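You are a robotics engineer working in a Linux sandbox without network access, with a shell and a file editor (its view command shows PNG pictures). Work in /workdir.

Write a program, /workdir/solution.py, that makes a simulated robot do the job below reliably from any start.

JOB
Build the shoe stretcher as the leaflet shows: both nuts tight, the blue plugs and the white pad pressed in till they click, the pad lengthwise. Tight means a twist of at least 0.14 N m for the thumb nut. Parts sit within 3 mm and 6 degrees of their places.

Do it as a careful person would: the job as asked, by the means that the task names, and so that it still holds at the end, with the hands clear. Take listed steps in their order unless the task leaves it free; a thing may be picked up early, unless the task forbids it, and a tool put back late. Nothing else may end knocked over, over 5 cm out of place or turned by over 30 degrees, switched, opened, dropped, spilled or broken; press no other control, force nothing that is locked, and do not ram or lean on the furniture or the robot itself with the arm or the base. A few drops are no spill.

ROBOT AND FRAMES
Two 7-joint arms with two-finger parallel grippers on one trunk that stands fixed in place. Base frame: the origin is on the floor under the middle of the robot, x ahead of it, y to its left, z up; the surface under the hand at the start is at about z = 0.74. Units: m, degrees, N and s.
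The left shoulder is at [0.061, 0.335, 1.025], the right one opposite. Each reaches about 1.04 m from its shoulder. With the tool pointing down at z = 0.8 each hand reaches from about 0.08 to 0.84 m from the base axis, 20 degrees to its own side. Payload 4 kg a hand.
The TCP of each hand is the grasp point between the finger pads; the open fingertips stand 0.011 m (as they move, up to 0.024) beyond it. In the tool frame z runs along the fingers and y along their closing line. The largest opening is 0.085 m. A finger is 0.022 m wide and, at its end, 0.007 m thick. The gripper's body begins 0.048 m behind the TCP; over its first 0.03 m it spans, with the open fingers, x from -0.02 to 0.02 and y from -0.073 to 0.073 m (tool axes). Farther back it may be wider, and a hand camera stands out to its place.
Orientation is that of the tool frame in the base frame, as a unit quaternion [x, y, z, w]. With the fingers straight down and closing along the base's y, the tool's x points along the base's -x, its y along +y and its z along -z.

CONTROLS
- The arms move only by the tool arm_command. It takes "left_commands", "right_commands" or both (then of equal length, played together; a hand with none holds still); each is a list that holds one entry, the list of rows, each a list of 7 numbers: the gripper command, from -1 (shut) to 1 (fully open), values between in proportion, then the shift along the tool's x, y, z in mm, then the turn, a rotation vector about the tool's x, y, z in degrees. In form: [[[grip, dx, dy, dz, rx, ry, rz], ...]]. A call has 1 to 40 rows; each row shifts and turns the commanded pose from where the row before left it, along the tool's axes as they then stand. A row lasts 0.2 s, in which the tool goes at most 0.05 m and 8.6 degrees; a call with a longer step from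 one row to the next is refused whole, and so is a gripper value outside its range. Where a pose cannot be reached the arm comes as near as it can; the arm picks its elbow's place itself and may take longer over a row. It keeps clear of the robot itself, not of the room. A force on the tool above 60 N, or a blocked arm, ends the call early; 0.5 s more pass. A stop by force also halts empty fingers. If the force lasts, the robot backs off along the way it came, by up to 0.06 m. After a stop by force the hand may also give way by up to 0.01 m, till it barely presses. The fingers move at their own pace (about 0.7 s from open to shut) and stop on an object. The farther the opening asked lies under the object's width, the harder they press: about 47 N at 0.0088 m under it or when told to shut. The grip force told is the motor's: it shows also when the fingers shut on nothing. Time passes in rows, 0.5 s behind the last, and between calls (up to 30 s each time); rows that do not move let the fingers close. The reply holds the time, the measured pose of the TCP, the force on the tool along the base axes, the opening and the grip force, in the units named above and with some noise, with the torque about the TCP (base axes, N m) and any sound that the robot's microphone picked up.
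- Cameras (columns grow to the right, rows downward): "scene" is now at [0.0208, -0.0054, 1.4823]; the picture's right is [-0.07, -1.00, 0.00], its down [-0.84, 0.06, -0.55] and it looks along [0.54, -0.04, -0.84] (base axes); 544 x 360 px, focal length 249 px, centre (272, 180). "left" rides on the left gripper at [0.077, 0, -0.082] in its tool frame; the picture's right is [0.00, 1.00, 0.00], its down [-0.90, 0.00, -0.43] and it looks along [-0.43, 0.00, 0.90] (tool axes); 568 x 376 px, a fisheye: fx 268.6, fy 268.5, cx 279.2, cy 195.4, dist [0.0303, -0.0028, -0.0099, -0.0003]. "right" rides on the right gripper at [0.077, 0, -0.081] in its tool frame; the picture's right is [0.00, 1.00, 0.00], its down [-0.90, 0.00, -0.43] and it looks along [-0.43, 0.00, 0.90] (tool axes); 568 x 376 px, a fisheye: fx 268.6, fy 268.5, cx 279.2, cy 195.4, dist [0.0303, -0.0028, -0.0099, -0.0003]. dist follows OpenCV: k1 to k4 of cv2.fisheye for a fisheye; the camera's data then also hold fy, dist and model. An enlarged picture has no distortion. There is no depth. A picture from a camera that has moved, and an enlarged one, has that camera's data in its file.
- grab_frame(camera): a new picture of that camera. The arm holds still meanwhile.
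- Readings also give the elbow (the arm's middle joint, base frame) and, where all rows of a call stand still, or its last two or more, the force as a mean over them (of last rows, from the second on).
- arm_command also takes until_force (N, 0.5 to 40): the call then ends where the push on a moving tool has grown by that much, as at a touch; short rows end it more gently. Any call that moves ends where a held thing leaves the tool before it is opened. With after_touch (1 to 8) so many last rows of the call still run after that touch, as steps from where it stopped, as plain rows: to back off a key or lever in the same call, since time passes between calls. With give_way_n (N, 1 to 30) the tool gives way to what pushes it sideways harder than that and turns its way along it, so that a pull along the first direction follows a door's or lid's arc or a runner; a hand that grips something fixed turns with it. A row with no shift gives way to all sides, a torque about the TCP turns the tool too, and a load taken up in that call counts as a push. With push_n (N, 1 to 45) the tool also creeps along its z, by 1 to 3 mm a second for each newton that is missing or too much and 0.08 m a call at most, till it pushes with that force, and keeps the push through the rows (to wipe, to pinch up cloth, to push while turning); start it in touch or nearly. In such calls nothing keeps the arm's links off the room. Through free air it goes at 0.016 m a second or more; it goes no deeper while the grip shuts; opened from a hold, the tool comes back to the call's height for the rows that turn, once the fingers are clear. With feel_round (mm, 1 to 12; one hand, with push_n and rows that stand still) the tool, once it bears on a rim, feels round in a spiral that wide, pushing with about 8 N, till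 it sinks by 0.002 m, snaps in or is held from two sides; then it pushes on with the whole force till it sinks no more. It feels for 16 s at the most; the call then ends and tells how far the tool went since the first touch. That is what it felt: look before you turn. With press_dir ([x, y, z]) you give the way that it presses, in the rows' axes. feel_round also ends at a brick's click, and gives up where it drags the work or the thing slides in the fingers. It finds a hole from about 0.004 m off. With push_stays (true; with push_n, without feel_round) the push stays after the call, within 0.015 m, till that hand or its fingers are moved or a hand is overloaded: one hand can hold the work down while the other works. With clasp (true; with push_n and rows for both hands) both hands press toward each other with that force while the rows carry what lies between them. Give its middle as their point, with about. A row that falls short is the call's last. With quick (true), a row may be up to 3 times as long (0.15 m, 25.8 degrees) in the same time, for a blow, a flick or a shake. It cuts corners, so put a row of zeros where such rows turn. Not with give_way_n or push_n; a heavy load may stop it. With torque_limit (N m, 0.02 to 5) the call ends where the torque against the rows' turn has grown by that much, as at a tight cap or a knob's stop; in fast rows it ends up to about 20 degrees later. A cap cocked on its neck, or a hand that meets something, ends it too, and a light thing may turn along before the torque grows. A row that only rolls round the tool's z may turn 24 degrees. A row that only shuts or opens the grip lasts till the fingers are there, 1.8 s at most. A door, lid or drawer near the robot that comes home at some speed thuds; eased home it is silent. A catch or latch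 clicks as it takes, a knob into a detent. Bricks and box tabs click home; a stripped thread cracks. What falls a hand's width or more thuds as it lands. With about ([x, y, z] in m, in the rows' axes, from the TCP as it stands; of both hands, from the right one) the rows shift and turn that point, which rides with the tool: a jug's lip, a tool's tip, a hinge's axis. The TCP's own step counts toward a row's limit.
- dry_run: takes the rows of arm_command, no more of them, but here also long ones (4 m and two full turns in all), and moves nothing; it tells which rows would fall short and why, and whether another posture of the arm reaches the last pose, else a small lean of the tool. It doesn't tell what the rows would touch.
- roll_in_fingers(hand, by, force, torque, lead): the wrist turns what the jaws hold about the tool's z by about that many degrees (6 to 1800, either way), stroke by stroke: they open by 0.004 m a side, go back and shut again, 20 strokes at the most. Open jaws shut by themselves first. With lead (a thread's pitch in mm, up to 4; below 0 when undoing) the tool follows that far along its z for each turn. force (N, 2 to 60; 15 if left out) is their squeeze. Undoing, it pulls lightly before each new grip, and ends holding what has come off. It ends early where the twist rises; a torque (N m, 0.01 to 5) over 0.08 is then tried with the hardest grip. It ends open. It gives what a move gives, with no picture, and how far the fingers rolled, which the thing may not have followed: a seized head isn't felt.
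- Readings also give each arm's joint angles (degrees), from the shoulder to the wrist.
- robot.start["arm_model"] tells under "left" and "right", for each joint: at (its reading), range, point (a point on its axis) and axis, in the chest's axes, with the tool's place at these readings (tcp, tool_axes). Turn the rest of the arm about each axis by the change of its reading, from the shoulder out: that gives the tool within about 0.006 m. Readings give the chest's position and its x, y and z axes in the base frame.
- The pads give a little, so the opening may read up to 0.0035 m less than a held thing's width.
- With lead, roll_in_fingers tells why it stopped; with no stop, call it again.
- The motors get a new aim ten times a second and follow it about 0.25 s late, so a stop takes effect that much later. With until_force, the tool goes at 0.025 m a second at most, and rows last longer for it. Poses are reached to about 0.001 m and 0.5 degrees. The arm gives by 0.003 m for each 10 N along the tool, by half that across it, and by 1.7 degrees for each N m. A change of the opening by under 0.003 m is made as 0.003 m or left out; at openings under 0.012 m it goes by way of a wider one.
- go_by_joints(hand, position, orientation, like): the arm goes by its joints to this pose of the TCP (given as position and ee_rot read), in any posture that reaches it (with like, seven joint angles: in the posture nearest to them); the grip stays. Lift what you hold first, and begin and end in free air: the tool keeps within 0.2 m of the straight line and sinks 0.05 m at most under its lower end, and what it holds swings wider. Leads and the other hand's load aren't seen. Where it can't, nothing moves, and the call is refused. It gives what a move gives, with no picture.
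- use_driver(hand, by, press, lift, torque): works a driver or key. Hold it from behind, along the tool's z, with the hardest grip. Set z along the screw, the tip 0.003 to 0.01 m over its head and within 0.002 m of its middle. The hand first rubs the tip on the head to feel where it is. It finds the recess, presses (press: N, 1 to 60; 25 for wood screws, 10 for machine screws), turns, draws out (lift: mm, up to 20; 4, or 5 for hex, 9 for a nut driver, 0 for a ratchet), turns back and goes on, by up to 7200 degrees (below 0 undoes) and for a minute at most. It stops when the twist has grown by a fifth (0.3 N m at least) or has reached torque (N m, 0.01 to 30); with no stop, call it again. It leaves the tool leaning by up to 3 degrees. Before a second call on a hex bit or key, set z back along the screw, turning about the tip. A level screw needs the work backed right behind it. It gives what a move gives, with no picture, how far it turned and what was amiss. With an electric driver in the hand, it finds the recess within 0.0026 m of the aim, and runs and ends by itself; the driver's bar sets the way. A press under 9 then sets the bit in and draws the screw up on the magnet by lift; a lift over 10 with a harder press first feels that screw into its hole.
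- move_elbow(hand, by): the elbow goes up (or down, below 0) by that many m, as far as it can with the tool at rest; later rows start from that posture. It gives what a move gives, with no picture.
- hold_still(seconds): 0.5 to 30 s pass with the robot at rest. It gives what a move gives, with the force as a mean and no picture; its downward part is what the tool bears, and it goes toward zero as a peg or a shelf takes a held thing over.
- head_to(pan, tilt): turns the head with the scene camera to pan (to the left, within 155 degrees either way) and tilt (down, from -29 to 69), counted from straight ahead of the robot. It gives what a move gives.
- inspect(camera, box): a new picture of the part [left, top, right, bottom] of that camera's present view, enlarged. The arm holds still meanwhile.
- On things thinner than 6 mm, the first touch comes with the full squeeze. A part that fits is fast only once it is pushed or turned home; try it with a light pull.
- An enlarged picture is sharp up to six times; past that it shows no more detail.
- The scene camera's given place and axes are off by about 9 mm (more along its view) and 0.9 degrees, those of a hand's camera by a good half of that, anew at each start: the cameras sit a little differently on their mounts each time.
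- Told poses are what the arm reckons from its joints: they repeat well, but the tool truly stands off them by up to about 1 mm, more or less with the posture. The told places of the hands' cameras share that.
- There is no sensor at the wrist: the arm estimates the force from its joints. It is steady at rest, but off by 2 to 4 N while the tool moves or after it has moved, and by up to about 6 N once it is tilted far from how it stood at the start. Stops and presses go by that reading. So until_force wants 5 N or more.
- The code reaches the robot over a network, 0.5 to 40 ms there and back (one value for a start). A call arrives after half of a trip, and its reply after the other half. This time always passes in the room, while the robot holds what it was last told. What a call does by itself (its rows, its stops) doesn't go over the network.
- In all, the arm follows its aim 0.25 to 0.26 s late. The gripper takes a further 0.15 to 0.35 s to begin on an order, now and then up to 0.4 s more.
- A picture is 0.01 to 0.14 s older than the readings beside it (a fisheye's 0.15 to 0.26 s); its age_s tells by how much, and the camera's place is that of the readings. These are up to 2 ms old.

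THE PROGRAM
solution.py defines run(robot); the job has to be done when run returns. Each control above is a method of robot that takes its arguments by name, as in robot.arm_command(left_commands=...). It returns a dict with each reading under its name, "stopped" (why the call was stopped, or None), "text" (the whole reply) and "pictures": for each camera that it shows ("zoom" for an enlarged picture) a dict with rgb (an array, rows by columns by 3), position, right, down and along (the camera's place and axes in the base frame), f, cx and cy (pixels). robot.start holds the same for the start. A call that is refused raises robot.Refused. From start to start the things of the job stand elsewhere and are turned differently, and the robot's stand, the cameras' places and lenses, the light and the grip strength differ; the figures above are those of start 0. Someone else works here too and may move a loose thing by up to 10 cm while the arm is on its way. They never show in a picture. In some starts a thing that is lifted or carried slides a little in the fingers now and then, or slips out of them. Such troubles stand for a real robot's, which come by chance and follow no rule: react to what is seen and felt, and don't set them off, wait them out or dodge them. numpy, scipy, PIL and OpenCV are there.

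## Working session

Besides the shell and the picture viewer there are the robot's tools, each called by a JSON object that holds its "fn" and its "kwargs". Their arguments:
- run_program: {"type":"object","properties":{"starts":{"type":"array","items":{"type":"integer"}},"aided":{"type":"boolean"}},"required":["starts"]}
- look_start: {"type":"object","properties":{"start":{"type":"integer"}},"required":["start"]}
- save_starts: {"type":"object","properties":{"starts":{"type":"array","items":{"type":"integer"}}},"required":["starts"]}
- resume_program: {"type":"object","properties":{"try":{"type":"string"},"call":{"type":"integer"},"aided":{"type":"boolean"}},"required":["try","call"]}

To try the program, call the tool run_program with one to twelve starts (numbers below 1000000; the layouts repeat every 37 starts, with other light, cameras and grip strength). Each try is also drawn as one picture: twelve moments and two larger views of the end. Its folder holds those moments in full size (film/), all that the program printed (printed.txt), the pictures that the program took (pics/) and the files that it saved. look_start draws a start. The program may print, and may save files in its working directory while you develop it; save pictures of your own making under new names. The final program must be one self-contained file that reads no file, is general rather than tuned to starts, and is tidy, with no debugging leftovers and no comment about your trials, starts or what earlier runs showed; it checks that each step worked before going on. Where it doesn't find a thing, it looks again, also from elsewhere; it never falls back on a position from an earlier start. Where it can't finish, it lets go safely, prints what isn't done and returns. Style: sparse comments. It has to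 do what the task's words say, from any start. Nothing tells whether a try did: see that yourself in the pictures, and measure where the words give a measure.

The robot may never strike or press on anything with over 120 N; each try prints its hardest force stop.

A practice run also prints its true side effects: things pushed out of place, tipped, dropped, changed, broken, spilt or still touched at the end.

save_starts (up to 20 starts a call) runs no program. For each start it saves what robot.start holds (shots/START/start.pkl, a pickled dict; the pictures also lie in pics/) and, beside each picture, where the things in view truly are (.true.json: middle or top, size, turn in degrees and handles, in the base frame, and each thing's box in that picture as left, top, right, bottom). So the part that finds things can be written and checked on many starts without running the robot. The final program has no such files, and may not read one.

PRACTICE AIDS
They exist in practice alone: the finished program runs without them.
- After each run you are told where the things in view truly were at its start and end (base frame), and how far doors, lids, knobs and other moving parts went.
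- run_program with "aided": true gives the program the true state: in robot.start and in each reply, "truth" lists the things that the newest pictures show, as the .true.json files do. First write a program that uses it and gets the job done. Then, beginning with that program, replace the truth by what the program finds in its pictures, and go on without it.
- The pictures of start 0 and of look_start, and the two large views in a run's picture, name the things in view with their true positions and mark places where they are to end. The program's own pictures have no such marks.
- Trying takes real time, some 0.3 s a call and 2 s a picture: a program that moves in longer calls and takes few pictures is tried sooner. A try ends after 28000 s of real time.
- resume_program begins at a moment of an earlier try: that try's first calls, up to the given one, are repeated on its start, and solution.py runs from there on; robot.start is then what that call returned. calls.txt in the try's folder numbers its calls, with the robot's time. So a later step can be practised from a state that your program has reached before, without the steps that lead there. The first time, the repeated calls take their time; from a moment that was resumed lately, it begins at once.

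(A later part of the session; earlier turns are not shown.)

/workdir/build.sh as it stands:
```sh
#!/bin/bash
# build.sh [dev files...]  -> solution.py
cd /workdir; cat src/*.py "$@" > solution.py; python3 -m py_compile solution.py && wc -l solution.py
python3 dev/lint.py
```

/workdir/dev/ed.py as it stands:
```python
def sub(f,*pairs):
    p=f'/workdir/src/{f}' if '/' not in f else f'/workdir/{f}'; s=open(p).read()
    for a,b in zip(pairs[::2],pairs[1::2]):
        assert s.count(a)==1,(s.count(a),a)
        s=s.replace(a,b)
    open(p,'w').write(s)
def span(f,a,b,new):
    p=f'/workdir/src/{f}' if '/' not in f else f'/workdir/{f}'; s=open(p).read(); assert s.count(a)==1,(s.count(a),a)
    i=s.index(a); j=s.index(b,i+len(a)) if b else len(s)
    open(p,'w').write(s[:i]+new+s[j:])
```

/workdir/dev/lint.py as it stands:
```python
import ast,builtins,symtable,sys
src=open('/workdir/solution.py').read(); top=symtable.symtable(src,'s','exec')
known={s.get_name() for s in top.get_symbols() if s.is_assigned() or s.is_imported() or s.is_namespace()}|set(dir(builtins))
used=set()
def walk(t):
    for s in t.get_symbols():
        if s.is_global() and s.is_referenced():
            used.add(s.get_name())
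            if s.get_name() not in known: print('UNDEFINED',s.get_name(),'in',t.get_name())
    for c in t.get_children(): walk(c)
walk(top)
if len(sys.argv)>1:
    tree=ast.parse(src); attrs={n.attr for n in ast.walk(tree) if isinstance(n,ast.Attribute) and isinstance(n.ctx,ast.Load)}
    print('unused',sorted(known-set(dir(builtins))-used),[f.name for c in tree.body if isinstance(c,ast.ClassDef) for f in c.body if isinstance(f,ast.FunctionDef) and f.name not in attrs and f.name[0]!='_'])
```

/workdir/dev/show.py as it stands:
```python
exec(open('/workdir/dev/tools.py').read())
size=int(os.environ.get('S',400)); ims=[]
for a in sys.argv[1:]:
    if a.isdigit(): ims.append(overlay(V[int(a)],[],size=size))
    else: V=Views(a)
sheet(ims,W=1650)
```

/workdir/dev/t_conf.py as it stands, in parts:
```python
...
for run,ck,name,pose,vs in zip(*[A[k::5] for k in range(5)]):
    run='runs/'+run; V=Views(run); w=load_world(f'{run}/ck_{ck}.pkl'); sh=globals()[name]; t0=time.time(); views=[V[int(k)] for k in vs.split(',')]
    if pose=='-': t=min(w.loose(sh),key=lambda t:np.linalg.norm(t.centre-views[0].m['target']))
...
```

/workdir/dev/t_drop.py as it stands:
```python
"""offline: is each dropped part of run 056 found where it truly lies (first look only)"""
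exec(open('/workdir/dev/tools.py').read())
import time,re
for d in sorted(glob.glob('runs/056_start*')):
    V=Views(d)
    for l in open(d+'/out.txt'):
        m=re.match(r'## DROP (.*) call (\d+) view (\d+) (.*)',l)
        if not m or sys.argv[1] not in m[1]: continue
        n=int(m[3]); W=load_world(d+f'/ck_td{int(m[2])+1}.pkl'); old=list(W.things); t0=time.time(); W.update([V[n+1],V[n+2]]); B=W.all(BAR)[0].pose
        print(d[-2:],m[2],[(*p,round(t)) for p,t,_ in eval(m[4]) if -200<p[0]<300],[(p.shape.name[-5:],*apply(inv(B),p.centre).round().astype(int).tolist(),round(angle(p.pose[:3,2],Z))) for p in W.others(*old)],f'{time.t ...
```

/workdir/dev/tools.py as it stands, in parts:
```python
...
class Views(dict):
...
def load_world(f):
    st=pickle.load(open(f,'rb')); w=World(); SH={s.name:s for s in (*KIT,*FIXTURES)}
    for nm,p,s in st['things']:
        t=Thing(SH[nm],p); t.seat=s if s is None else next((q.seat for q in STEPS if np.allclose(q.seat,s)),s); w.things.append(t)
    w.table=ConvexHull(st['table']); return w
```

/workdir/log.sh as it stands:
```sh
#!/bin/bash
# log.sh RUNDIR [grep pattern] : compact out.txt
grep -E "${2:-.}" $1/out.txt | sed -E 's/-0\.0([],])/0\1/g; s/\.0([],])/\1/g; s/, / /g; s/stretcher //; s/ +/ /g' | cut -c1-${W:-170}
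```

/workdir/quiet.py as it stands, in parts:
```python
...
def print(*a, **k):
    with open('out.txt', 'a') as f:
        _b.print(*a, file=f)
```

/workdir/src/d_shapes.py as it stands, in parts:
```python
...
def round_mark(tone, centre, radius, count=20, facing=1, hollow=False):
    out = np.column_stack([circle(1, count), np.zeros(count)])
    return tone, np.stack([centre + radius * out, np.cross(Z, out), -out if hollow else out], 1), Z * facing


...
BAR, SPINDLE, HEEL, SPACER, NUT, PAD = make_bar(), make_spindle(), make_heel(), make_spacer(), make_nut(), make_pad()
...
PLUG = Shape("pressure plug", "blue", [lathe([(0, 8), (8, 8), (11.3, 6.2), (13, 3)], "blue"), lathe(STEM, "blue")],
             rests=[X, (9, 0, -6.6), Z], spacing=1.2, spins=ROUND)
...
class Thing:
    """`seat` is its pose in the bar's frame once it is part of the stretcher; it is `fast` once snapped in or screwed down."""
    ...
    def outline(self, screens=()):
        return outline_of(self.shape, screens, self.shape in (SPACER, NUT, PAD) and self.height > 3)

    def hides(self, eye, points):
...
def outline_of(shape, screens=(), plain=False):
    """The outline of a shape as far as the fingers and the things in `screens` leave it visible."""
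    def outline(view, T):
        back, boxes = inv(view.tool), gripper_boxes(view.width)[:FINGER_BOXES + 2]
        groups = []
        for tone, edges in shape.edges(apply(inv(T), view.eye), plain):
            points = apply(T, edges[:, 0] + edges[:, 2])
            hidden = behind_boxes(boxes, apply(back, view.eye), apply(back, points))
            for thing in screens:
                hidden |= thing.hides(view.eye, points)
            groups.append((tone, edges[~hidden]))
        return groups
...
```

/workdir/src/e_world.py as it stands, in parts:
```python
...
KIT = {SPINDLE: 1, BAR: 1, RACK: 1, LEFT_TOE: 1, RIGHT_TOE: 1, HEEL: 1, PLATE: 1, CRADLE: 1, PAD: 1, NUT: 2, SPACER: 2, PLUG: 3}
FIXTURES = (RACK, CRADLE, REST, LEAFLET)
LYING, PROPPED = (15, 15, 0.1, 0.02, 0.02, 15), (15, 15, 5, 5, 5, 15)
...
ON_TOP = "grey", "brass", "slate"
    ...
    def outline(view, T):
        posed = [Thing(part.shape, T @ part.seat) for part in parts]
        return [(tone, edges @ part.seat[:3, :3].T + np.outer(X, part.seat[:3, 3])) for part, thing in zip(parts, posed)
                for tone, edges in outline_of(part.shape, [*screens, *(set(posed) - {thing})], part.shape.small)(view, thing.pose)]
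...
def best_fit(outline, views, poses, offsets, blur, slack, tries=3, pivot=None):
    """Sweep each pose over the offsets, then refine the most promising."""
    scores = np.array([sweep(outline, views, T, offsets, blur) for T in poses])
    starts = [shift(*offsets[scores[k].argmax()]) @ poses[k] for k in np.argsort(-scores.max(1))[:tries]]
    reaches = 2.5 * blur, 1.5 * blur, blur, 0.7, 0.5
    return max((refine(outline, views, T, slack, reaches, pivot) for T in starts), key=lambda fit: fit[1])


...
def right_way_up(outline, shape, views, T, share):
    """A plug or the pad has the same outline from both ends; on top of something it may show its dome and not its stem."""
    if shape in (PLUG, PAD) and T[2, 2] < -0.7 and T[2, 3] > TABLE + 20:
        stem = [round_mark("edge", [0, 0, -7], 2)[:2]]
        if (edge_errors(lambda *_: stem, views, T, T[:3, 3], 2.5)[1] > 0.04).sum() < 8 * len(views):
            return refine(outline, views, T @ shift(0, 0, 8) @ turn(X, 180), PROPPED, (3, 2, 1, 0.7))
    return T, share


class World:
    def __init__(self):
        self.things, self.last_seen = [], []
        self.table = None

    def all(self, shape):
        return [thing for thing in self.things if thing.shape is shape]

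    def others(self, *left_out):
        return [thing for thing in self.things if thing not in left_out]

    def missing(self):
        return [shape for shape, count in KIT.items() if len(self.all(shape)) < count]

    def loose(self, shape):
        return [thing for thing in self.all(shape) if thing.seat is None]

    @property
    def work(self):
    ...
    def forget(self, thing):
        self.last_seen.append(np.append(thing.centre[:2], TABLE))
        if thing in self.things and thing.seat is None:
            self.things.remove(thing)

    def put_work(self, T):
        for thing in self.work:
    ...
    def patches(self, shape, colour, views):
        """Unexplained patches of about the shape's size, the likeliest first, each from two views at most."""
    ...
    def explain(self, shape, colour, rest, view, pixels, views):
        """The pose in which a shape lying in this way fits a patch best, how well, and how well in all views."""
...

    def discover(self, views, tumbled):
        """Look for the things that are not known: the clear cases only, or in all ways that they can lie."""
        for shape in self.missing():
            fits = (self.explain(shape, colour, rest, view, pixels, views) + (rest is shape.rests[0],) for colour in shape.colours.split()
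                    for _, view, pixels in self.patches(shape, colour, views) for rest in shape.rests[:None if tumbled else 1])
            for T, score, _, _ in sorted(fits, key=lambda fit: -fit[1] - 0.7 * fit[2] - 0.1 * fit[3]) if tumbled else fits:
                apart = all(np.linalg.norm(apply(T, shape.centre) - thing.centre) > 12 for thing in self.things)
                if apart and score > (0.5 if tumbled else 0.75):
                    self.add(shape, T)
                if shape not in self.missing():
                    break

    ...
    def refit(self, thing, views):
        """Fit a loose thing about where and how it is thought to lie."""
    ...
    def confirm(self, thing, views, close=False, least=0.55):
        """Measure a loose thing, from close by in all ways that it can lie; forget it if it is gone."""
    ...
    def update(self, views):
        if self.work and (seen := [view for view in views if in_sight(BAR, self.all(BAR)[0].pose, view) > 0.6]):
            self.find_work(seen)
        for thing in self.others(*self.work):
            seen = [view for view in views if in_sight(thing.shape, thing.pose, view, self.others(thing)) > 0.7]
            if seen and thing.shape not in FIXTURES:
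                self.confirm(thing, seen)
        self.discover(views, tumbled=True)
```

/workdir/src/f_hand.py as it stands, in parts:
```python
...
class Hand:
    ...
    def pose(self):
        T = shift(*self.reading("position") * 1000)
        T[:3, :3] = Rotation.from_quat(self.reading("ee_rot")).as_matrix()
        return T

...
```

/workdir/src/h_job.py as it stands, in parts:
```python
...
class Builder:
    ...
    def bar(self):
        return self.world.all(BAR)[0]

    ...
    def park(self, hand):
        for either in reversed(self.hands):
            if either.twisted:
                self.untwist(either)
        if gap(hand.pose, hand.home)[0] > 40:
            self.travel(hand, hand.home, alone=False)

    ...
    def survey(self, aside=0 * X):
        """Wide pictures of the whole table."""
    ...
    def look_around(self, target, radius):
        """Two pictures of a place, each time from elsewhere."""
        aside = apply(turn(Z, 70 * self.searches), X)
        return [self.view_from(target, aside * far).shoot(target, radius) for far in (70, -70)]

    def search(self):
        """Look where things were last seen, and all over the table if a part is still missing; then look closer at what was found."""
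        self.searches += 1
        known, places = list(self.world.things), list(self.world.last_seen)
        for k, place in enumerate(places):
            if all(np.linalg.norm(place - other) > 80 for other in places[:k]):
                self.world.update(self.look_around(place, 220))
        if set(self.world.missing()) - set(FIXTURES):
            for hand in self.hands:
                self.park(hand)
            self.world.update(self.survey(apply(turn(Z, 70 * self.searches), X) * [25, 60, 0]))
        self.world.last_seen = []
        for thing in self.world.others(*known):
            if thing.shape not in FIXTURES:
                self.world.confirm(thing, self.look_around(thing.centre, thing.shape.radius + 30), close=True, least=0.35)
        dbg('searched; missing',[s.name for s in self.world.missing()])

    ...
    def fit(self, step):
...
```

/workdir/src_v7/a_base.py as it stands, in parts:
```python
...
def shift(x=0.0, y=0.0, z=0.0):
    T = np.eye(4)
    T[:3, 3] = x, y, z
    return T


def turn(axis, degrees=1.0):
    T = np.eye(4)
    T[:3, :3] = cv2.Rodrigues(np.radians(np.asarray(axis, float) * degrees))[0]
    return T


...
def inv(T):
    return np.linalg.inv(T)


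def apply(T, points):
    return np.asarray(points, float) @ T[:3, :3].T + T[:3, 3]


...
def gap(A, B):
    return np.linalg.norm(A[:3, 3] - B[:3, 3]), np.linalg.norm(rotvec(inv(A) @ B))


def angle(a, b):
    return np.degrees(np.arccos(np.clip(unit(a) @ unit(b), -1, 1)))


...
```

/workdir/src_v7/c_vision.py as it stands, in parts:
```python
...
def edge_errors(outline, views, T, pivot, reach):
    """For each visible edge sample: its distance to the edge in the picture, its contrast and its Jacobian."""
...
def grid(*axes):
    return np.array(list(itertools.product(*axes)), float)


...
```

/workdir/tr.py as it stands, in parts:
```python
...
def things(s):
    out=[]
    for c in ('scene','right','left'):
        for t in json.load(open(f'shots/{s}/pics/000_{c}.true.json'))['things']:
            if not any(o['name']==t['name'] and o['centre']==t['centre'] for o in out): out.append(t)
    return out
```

```bash
cd /workdir; S=270 python3 dev/show.py runs/056_start4 76 78 79 80 84 86 runs/056_start14 185 186 187 188 runs/056_start8 204 206; cat > /tmp/t5.py <<'E'
exec(open('/workdir/dev/tools.py').read())
def ev(T,v):
    e=round_mark("edge",[0,0,-7],2,20)[1]
    c=edge_errors(lambda *_:[("edge",e)],[v],T,T[:3,3],2.5)[1]
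    return np.percentile(c,[30,50,70]).round(2)
for d,ck,sh,pairs,lab in (('056_start14','t616',PLUG,((185,186),(187,188)),'dome'),('056_start8','t874',PLUG,((254,255),),'stem'),('056_start24','t805',PLUG,((243,244),(245,246)),'?')):
    d='runs/'+d; V=Views(d); W=load_world(d+f'/ck_{ck}.pkl'); th=max(W.loose(sh),key=lambda t:t.height)
    for p in pairs:
        vs=[V[n] for n in p]; T,s=W.refit(th,vs); print(lab,p,round(s,2),round(angle(T[:3,2],Z)),[ev(T,v) for v in vs])
E
python3 /tmp/t5.py
```

```text
dome (185, 186) 1.0 178 [array([0.04, 0.06, 0.07]), array([0.04, 0.05, 0.07])]
dome (187, 188) 0.99 178 [array([0.04, 0.05, 0.06]), array([0.03, 0.04, 0.05])]Traceback (most recent call last):
  File "/tmp/t5.py", line 9, in <module>
    vs=[V[n] for n in p]; T,s=W.refit(th,vs); print(lab,p,round(s,2),round(angle(T[:3,2],Z)),[ev(T,v) for v in vs])
                                                                                              ~~^^^^^
  File "/tmp/t5.py", line 5, in ev
    return np.percentile(c,[30,50,70]).round(2)
           ~~~~~~~~~~~~~^^^^^^^^^^^^^^
    return _quantile_unchecked(
        a, q, axis, out, overwrite_input, method, keepdims, weights)
    return _ureduce(a,
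                    func=_quantile_ureduce_func,
    ...<5 lines>...
                    overwrite_input=overwrite_input,
                    method=method)
    r = func(a, **kwargs)
    result = _quantile(arr,
                       quantiles=q,
    ...<2 lines>...
                       out=out,
                       weights=wgt)
    slices_having_nans = np.isnan(arr[-1, ...])
                                  ~~~^^^^^^^^^
IndexError: index -1 is out of bounds for axis 0 with size 0
```

View /workdir/v/a.png

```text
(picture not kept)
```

```bash
cd /workdir; cat > /tmp/e.py <<'E'
exec(open('/workdir/dev/ed.py').read())
sub('d_shapes.py','''        for tone, edges in shape.edges(apply(inv(T), view.eye), plain):
''','''        mirrors_table = shape is SPACER and abs(T[2, 2]) < 0.5
        for tone, edges in shape.edges(apply(inv(T), view.eye), plain or mirrors_table):
''')
sub('h_job.py','''        """Look where things were last seen, and all over the table if a part is still missing; then look closer at what was found."""
        self.searches += 1
        known, places = list(self.world.things), list(self.world.last_seen)
''','''        """Look where things were last seen, and all over the table if a part is still missing."""
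        self.searches += 1
        places = list(self.world.last_seen)
''','self.world.update(self.look_around(place, 220))','self.examine(self.look_around(place, 220))',
'self.world.update(self.survey(apply','self.examine(self.survey(apply',
'''        for thing in self.world.others(*known):
            if thing.shape not in FIXTURES:
                self.world.confirm(thing, self.look_around(thing.centre, thing.shape.radius + 30), close=True, least=0.35)
''','','''    def search(self):
''','''    def examine(self, views):
        """Take in new pictures and look closer at what they turn up."""
        known = list(self.world.things)
        self.world.update(views)
        for thing in self.world.others(*known):
            if thing.shape not in FIXTURES:
                self.world.confirm(thing, self.look_around(thing.centre, thing.shape.radius + 30), close=True, least=0.35)

    def search(self):
''')
E
python3 /tmp/e.py; (python3 dev/t_drop.py spacer > /tmp/a.txt 2>&1 & python3 dev/t_drop.py nut > /tmp/b.txt 2>&1; wait); cat /tmp/a.txt /tmp/b.txt | tr -d ",'"; for n in spacer thumb pressure instep; do echo -n "$n: "; cat runs/056_start*/out.txt | grep -E "^confirm|^pick " | grep -B1 -E "^pick \w+ $n.* 7[789][0-9]\.[0-9]* *\]" | grep "^confirm" | awk '{printf "%s ",$NF}'; echo; done
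```

```text
t1 446 [(104 39 41 0)] [( ring 105 43 32 0)] 16s
t1 466 [(102 41 41 0) (30 38 3 0)] [( ring 33 38 3 0)] 19s
14 410 [(81 30 42 0)] [( ring 81 31 43 0)] 17s
14 430 [(81 30 42 0) (24 48 4 0)] [( ring 23 49 4 0)] 14s
20 300 [(80 22 41 180)] [( ring 81 21 44 0)] 13s
20 337 [(83 21 41 180) (36 50 3 0)] [( ring 35 51 3 0)] 15s
24 367 [(85 19 41 0)] [( ring 84 19 42 0)] 14s
24 406 [(85 19 41 0) (108 2 22 170)] [( ring 155 -49 7 90)] 13s
30 344 [(105 33 42 0)] [( ring 105 35 43 0)] 14s
30 364 [(106 37 42 0) (34 48 4 0)] [( ring 33 46 4 0)] 14s
t4 295 [] [( ring 149 137 8 90)] 13s
t4 315 [] [( ring -124 13 8 90)] 13s
t8 460 [(83 21 46 0)] [( ring 83 22 49 0)] 17s
t8 480 [(39 41 3 0) (82 20 46 0)] [( ring 40 43 3 0)] 16s
t9 403 [(44 44 3 0)] [( ring 43 43 3 0)] 16s
t9 423 [(44 45 3 0)] [( ring 80 -47 7 90)] 15s
t1 501 [(125 75 9 90)] [(b nut 127 73 10 90)] 17s
t1 521 [(81 20 43 0) (125 75 9 90)] [(b nut 83 19 44 0)] 17s
14 463 [(90 -2 46 150)] [] 18s
14 483 [(90 -2 46 150)] [(b nut 9 152 10 90)] 16s
20 387 [(99 -11 43 180)] [(b nut 101 -11 40 0)] 13s
20 407 [(102 -12 43 180)] [] 13s
24 475 [(81 12 43 0)] [(b nut 82 11 44 0)] 13s
24 495 [(82 -1 29 93) (72 1 43 30)] [] 12s
30 413 [(66 4 41 40)] [] 13s
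30 476 [(66 3 41 40) (30 62 6 180)] [(b nut 30 61 6 0)] 13s
t4 433 [] [(b nut 55 15 43 0)] 12s
t4 453 [] [] 12s
t8 516 [(77 -142 5 0) (91 15 48 0)] [(b nut 91 17 48 0)] 16s
t8 537 [(13 26 8 165) (91 17 48 0)] [(b nut 13 27 5 180) ( ring 44 60 3 0)] 22s
t9 458 [(38 -12 13 90)] [(b nut 90 -50 53 90)] 16s
t9 489 [(37 -12 13 90) (97 42 43 0)] [(b nut 97 39 45 0)] 16s
spacer: 0.98 1.0 0.98 
thumb: 0.98 0.83 0.86 0.96 0.81 1.0 
pressure: 1.0 1.0 1.0 1.0 1.0 1.0 1.0 0.99 1.0 1.0 
instep: 0.99 1.0 0.9 0.87 1.0 0.9 0.9 0.92 0.78 0.82 0.86 0.98 0.9 1.0 
```

```bash
cd /workdir && cat > /tmp/t5.py <<'E'
exec(open('/workdir/dev/tools.py').read())
def ev(T,v):
    e=round_mark("edge",[0,0,-7],2,20)[1]
    c=edge_errors(lambda *_:[("edge",e)],[v],T,T[:3,3],2.5)[1]
    return np.percentile(c,[30,50,70]).round(2)
d='runs/056_start8'; V=Views(d); W=load_world(d+'/ck_t874.pkl'); B=W.all(BAR)[0].pose
th=Thing(PLUG,B@shift(142,26,51)@turn(X,180)); vs=[V[254],V[255]]
T,s=best_fit(th.outline(),vs,[th.pose],grid(range(-30,31,2),range(-30,31,2),[0]),1.5,PROPPED); print(s,[ev(T,v) for v in vs])
def dbg(*a): print(*a)
d='runs/056_start4'; V=Views(d)
for pair,spot in (((80,81),None),((84,85),None),((86,87),None),((78,79),(-124,13,0))):
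    W=load_world(d+'/ck_td316.pkl'); B=W.all(BAR)[0].pose
    th=W.all(SPACER)[0]
    if spot: th.pose=B@shift(*spot)@SPACER.rests[1]
    W.confirm(th,[V[n] for n in pair],close=True,least=0); print('   ',apply(inv(B),th.centre),th.pose[:3,2])
E
python3 /tmp/t5.py
```

```text
1.0 [array([0.38, 0.49, 0.54]), array([0.36, 0.44, 0.49])]
  as thought 0.95
confirm spacer ring [80, 81] [ 0.61  0.85  0.01  0.   -0.    0.45] 0.95
    [145.1  134.45   7.68] [-0.51 -0.86 -0.  ]
  as thought 0.52
confirm spacer ring [84, 85] [  2.56  -2.1    0.     0.     0.   168.36] 0.58
    [148.36 135.84   7.67] [ 0.68  0.73 -0.  ]
  as thought 0.93
confirm spacer ring [86, 87] [ 1.29  0.3  -0.02  0.   -0.    0.81] 0.93
    [145.77 135.02   7.65] [-0.51 -0.86  0.  ]
  as thought 0.81
confirm spacer ring [78, 79] [-1.52  4.9  -0.15  0.04  0.01 -1.96] 0.81
    [-129.09   12.39    7.85] [ 0.15 -0.99 -0.  ]
```

```bash
cd /workdir && cat > /tmp/e.py <<'E'
exec(open('/workdir/dev/ed.py').read())
sub('e_world.py','''[1] > 0.04).sum() < 8 * len(views):''','''[1] > (0.04 if shape is PAD else 0.15)).sum() < 8 * len(views):''',
'''    def discover(self, views, tumbled):
        """Look for the things that are not known: the clear cases only, or in all ways that they can lie."""
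        for shape in self.missing():
            fits = (self.explain(shape, colour, rest, view, pixels, views) + (rest is shape.rests[0],) for colour in shape.colours.split()
                    for _, view, pixels in self.patches(shape, colour, views) for rest in shape.rests[:None if tumbled else 1])
            for T, score, _, _ in sorted(fits, key=lambda fit: -fit[1] - 0.7 * fit[2] - 0.1 * fit[3]) if tumbled else fits:
''','''    def discover(self, views, tumbled=True, on_top=False):
        """Look for the things that are not known: the clear cases only, or in all ways that they can lie, or on top of others."""
        def doubt(fit):
            T, score, agreement, usual = fit
            return 0.15 * sum(gap(T, pose)[0] < 10 for pose in self.given_up[shape]) - score - 0.7 * agreement - 0.1 * usual

        for shape in self.missing():
            colours = [colour for colour in shape.colours.split() if (colour in ON_TOP) == on_top]
            fits = (self.explain(shape, colour, rest, view, pixels, views) + (rest is shape.rests[0],) for colour in colours
                    for _, view, pixels in self.patches(shape, colour, views) for rest in shape.rests[:None if tumbled else 1])
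            for T, score, _, _ in sorted(fits, key=doubt) if tumbled else fits:
''','''        self.things, self.last_seen = [], []
''','''        self.things, self.last_seen, self.given_up = [], [], collections.defaultdict(list)
''','''            self.things.remove(thing)
''','''            self.things.remove(thing)
            self.given_up[thing.shape].append(thing.pose)
''','''                self.confirm(thing, seen)
        self.discover(views, tumbled=True)
''','''                self.confirm(thing, seen)
''','''    def missing(self):
        return [shape for shape, count in KIT.items() if len(self.all(shape)) < count]
''','''    def missing(self):
        return [shape for shape, count in KIT.items() if len(self.all(shape)) < count]

    @property
    def complete(self):
        return set(self.missing()) <= set(FIXTURES)
''')
span('h_job.py','    def examine(self, views):',"        dbg('searched",'''    def examine(self, views, on_top=False):
        """Take in pictures and look closer at what they turn up."""
        known = list(self.world.things)
        if not on_top:
            self.world.update(views)
        self.world.discover(views, on_top=on_top)
        for thing in self.world.others(*known):
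            if thing.shape not in FIXTURES:
                self.world.confirm(thing, self.look_around(thing.centre, thing.shape.radius + 30), close=True, least=0.35)
        return views

    def search(self):
        """Look where things were last seen; if a part is still missing, all over the table, and last on top of the other things."""
        self.searches += 1
        places, views = list(self.world.last_seen), []
        for k, place in enumerate(places):
            if all(np.linalg.norm(place - other) > 80 for other in places[:k]):
                views = self.examine(self.look_around(place, 220))
        if not self.world.complete:
            for hand in self.hands:
                self.park(hand)
            views += self.examine(self.survey(apply(turn(Z, 70 * self.searches), X) * [25, 60, 0]))
        if self.world.work and not self.world.complete:
            self.examine(self.look_around(apply(self.bar.pose, [100, 0, 30]), 130), on_top=True)
        if not self.world.complete:
            self.examine(views, on_top=True)
        self.world.last_seen = []
''')
E
cat dev/ed.py; python3 /tmp/e.py; grep -n -A3 "self.world.last_seen = \[\]" src/h_job.py; sed -i 's/W.update(\[V\[n+1\],V\[n+2\]\]);/vs=[V[n+1],V[n+2]]; W.update(vs); W.discover(vs); top=not W.complete; top and W.discover(vs,on_top=True);/; s/print(d\[-2:\],m\[2\],/print(d[-2:],m[2],"TOP"*top,/' dev/t_drop.py; (python3 dev/t_drop.py spacer > /tmp/a.txt 2>&1 & python3 dev/t_drop.py plate > /tmp/b.txt 2>&1; wait); cat /tmp/a.txt /tmp/b.txt | tr -d ",'"
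```

```text
def sub(f,*pairs):
    p=f'/workdir/src/{f}' if '/' not in f else f'/workdir/{f}'; s=open(p).read()
    for a,b in zip(pairs[::2],pairs[1::2]):
        assert s.count(a)==1,(s.count(a),a)
        s=s.replace(a,b)
    open(p,'w').write(s)
def span(f,a,b,new):
    p=f'/workdir/src/{f}' if '/' not in f else f'/workdir/{f}'; s=open(p).read(); assert s.count(a)==1,(s.count(a),a)
    i=s.index(a); j=s.index(b,i+len(a)) if b else len(s)
    open(p,'w').write(s[:i]+new+s[j:])
163:        self.world.last_seen = []
164-        dbg('searched; missing',[s.name for s in self.world.missing()])
165-
166-    def look_at(self, hand, thing):
t1 446  [(104 39 41 0)] [( ring 102 -45 39 90)] 15s
t1 466  [(102 41 41 0) (30 38 3 0)] [( ring 33 38 3 0)] 17s
14 410  [(81 30 42 0)] [( ring 103 -54 8 90)] 15s
14 430  [(81 30 42 0) (24 48 4 0)] [( ring 23 49 4 0)] 15s
20 300 TOP [(80 22 41 180)] [( ring 81 21 44 0)] 14s
20 337  [(83 21 41 180) (36 50 3 0)] [( ring 35 51 3 0)] 15s
24 367  [(85 19 41 0)] [( ring 176 0 7 90)] 13s
24 406  [(85 19 41 0) (108 2 22 170)] [( ring 155 -49 7 90)] 10s
30 344  [(105 33 42 0)] [( ring -56 33 8 90)] 11s
30 364  [(106 37 42 0) (34 48 4 0)] [( ring 33 46 4 0)] 12s
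t4 295  [] [( ring 149 137 8 90)] 16s
t4 315  [] [( ring 172 1 8 90)] 15s
t8 460  [(83 21 46 0)] [( ring -142 -10 7 90)] 15s
t8 480  [(39 41 3 0) (82 20 46 0)] [( ring 40 43 3 0)] 15s
t9 403  [(44 44 3 0)] [( ring 43 42 3 0)] 14s
t9 423  [(44 45 3 0)] [( ring 80 -47 7 90)] 14s
t1 194  [(23 35 5 5)] [(plate 21 38 2 0)] 15s
t1 238 TOP [(97 -15 40 0)] [(plate 99 -16 42 0)] 15s
14 173 TOP [(105 -25 40 0)] [(plate 106 -25 40 0)] 15s
20 188  [(23 -16 15 21)] [(plate 25 -15 2 0)] 13s
20 240  [] [(plate 3 35 2 0)] 14s
24 231 TOP [(27 22 13 19)] [(plate 25 21 2 0)] 15s
24 296 TOP [(100 29 39 180)] [(plate 98 28 40 0)] 15s
30 261  [(-28 -30 13 163)] [(plate -30 -29 3 0)] 11s
30 310  [(-7 -85 2 0)] [(plate -6 -83 2 0)] 11s
t4 191 TOP [(88 27 40 0)] [(plate 87 27 41 0)] 12s
t4 246  [(15 45 5 176)] [(plate 15 44 2 0)] 14s
t8 179  [(36 -27 13 18)] [(plate 33 -26 2 0)] 15s
t8 224 TOP [(90 22 40 180)] [(plate 91 25 41 0)] 16s
t9 185 TOP [(84 -21 40 0)] [(plate 85 -22 42 0)] 14s
```

```bash
cd /workdir && cat > /tmp/e.py <<'E'
exec(open('/workdir/dev/ed.py').read())
sub('d_shapes.py','''        mirrors_table = shape is SPACER and abs(T[2, 2]) < 0.5
        for tone, edges in shape.edges(apply(inv(T), view.eye), plain or mirrors_table):
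''','''        for tone, edges in shape.edges(apply(inv(T), view.eye), plain):
''','''        return outline_of(self.shape, screens, self.shape in (SPACER, NUT, PAD) and self.height > 3)
''','''        mirrors_table = self.shape is SPACER and abs(self.pose[2, 2]) < 0.5
        return outline_of(self.shape, screens, mirrors_table or (self.shape in (SPACER, NUT, PAD) and self.height > 3))
''')
sub('dev/t_drop.py',"for d in sorted(",'''LOG=[]; _ex=World.explain
def ex(s,shape,colour,*a):
    r=_ex(s,shape,colour,*a)
    if r[1]>0.45 and shape not in FIXTURES: LOG.append((colour[:2],round(100*r[1]),round(100*r[2])))
    return r
World.explain=ex
for d in sorted(''',"f'{time.time()-t0:.0f}s',flush=True)","sorted(LOG,key=lambda l:-l[1]-.7*l[2])[:2],flush=True); LOG.clear()")
E
python3 /tmp/e.py; (python3 dev/t_drop.py spacer > /tmp/a.txt 2>&1 & python3 dev/t_drop.py nut > /tmp/b.txt 2>&1; wait); cat /tmp/a.txt /tmp/b.txt | tr -d ",'"
```

```text
t1 446  [(104 39 41 0)] [( ring 105 50 3 0)] [(sp 56 51) (an 62 39)]
t1 466  [(102 41 41 0) (30 38 3 0)] [( ring 33 38 3 0)] [(an 95 100) (an 95 100)]
14 410 TOP [(81 30 42 0)] [( ring 81 31 43 0)] [(gr 97 85) (gr 79 85)]
14 430  [(81 30 42 0) (24 48 4 0)] [( ring 23 49 4 0)] [(an 100 100) (sp 100 100)]
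20 300 TOP [(80 22 41 180)] [( ring 81 21 44 0)] [(gr 97 85) (gr 92 85)]
20 337  [(83 21 41 180) (36 50 3 0)] [( ring 35 51 3 0)] [(sp 99 100) (an 96 100)]
24 367 TOP [(85 19 41 0)] [( ring 84 19 42 0)] [(gr 89 82) (gr 78 83)]
24 406 TOP [(85 19 41 0) (108 2 22 170)] [] []
30 344 TOP [(105 33 42 0)] [( ring 105 35 43 0)] [(gr 90 83) (gr 79 84)]
30 364  [(106 37 42 0) (34 48 4 0)] [( ring 33 46 4 0)] [(sp 100 100) (an 99 100)]
t4 295  [] [( ring 146 133 8 90)] [(sp 71 77) (sp 68 78)]
t4 315 TOP [] [( ring -124 13 8 90)] [(gr 89 90) (gr 64 72)]
t8 460 TOP [(83 21 46 0)] [( ring 83 22 49 0)] [(gr 89 75) (gr 50 76)]
t8 480  [(39 41 3 0) (82 20 46 0)] [( ring 40 43 3 0)] [(sp 99 99) (sp 93 99)]
t9 403  [(44 44 3 0)] [( ring 43 42 3 0)] [(sp 95 97) (sp 89 97)]
t9 423  [(44 45 3 0)] [( ring -38 -190 7 90)] [(sp 57 75) (an 54 74)]
t1 501  [(125 75 9 90)] [(b nut 127 73 10 90)] [(sp 89 86) (an 79 83)]
t1 521 TOP [(81 20 43 0) (125 75 9 90)] [(b nut 83 19 44 0)] [(br 64 83) (br 64 78)]
14 463 TOP [(90 -2 46 150)] [] [(br 47 67) (br 49 63)]
14 483  [(90 -2 46 150)] [(b nut 9 152 10 90)] [(an 80 87) (an 73 97)]
20 387 TOP [(99 -11 43 180)] [(b nut 101 -11 40 0)] [(br 66 76) (br 59 76)]
20 407 TOP [(102 -12 43 180)] [] []
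24 475 TOP [(81 12 43 0)] [(b nut 82 11 44 0)] [(br 57 85) (br 53 83)]
24 495 TOP [(82 -1 29 93) (72 1 43 30)] [] []
30 413 TOP [(66 4 41 40)] [] []
30 476 TOP [(66 3 41 40) (30 62 6 180)] [(b nut 30 61 6 0)] [(sp 98 100) (sp 98 100)]
t4 433 TOP [] [(b nut 55 15 43 0)] [(br 69 81) (br 67 81)]
t4 453 TOP [] [] []
t8 516 TOP [(77 -142 5 0) (91 15 48 0)] [(b nut 91 17 48 0)] [(br 54 81) (br 54 80)]
t8 537  [(13 26 8 165) (91 17 48 0)] [(b nut 13 27 5 180) ( ring 44 60 3 0)] [(sp 95 100) (sp 91 100)]
t9 458  [(38 -12 13 90)] [(b nut 90 -50 53 90)] [(an 55 42)]
t9 489  [(37 -12 13 90) (97 42 43 0)] [(b nut 91 -47 40 90)] [(an 74 62) (sp 72 62)]
```

```bash
cd /workdir && cat > /tmp/e.py <<'E'
exec(open('/workdir/dev/ed.py').read())
sub('e_world.py','score > (0.5 if tumbled else 0.75)','score > (0.4 if on_top else 0.5 if tumbled else 0.75)')
E
python3 /tmp/e.py; ./build.sh dev/rec.py; (timeout 280 python3 dev/mock.py 3 > /tmp/mock1.txt 2>&1; TUMBLE=1 timeout 280 python3 dev/mock.py 10 > /tmp/mock3.txt 2>&1 ) & (TUMBLE=1 timeout 280 python3 dev/mock.py 13 > /tmp/mock2.txt 2>&1; timeout 280 python3 dev/mock.py 7 > /tmp/mock4.txt 2>&1) ; wait; tail -qn 2 /tmp/mock[1-4].txt | cut -c1-300
```

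```text
2165 solution.py
The shoe stretcher is built.
3 74s calls 342 rows 3306 pics 92 fitted 13 []
The shoe stretcher is built.
13 200s calls 452 rows 4242 pics 122 fitted 13 ['unreachable left call 184', 'unreachable left call 185', 'unreachable left call 242']
The shoe stretcher is built.
10 182s calls 437 rows 4080 pics 114 fitted 13 ['unreachable left call 194', 'unreachable left call 384', 'unreachable left call 393']
The shoe stretcher is built.
7 100s calls 368 rows 3580 pics 101 fitted 13 []
```

```bash
cd /workdir && rm -rf src_v7 && cp -r src src_v7 && ./build.sh dev/rec.py; cat dev/sum.sh
```

```text
2165 solution.py
#!/bin/bash
for d in "$@"; do echo "-- $d"; W=120 /workdir/log.sh $d 'TROUBLE|^pick|survey; |>> .*(thud|leant|untwist|nothing)' | sed -E 's/\[[^]]*\] (lean|None)/\1/g; s/pick //; s/ None//; s/^(l|r)(eft|ight)/\1/; s/ lean 0.0//; s/ 14$//; s/ half| block| ring|pressure |instep |thumb |link |TROUBLE |the //g' | head -${N:-60} | tr '\n' ';' | cut -c1-${C:-1500}; echo; done
```

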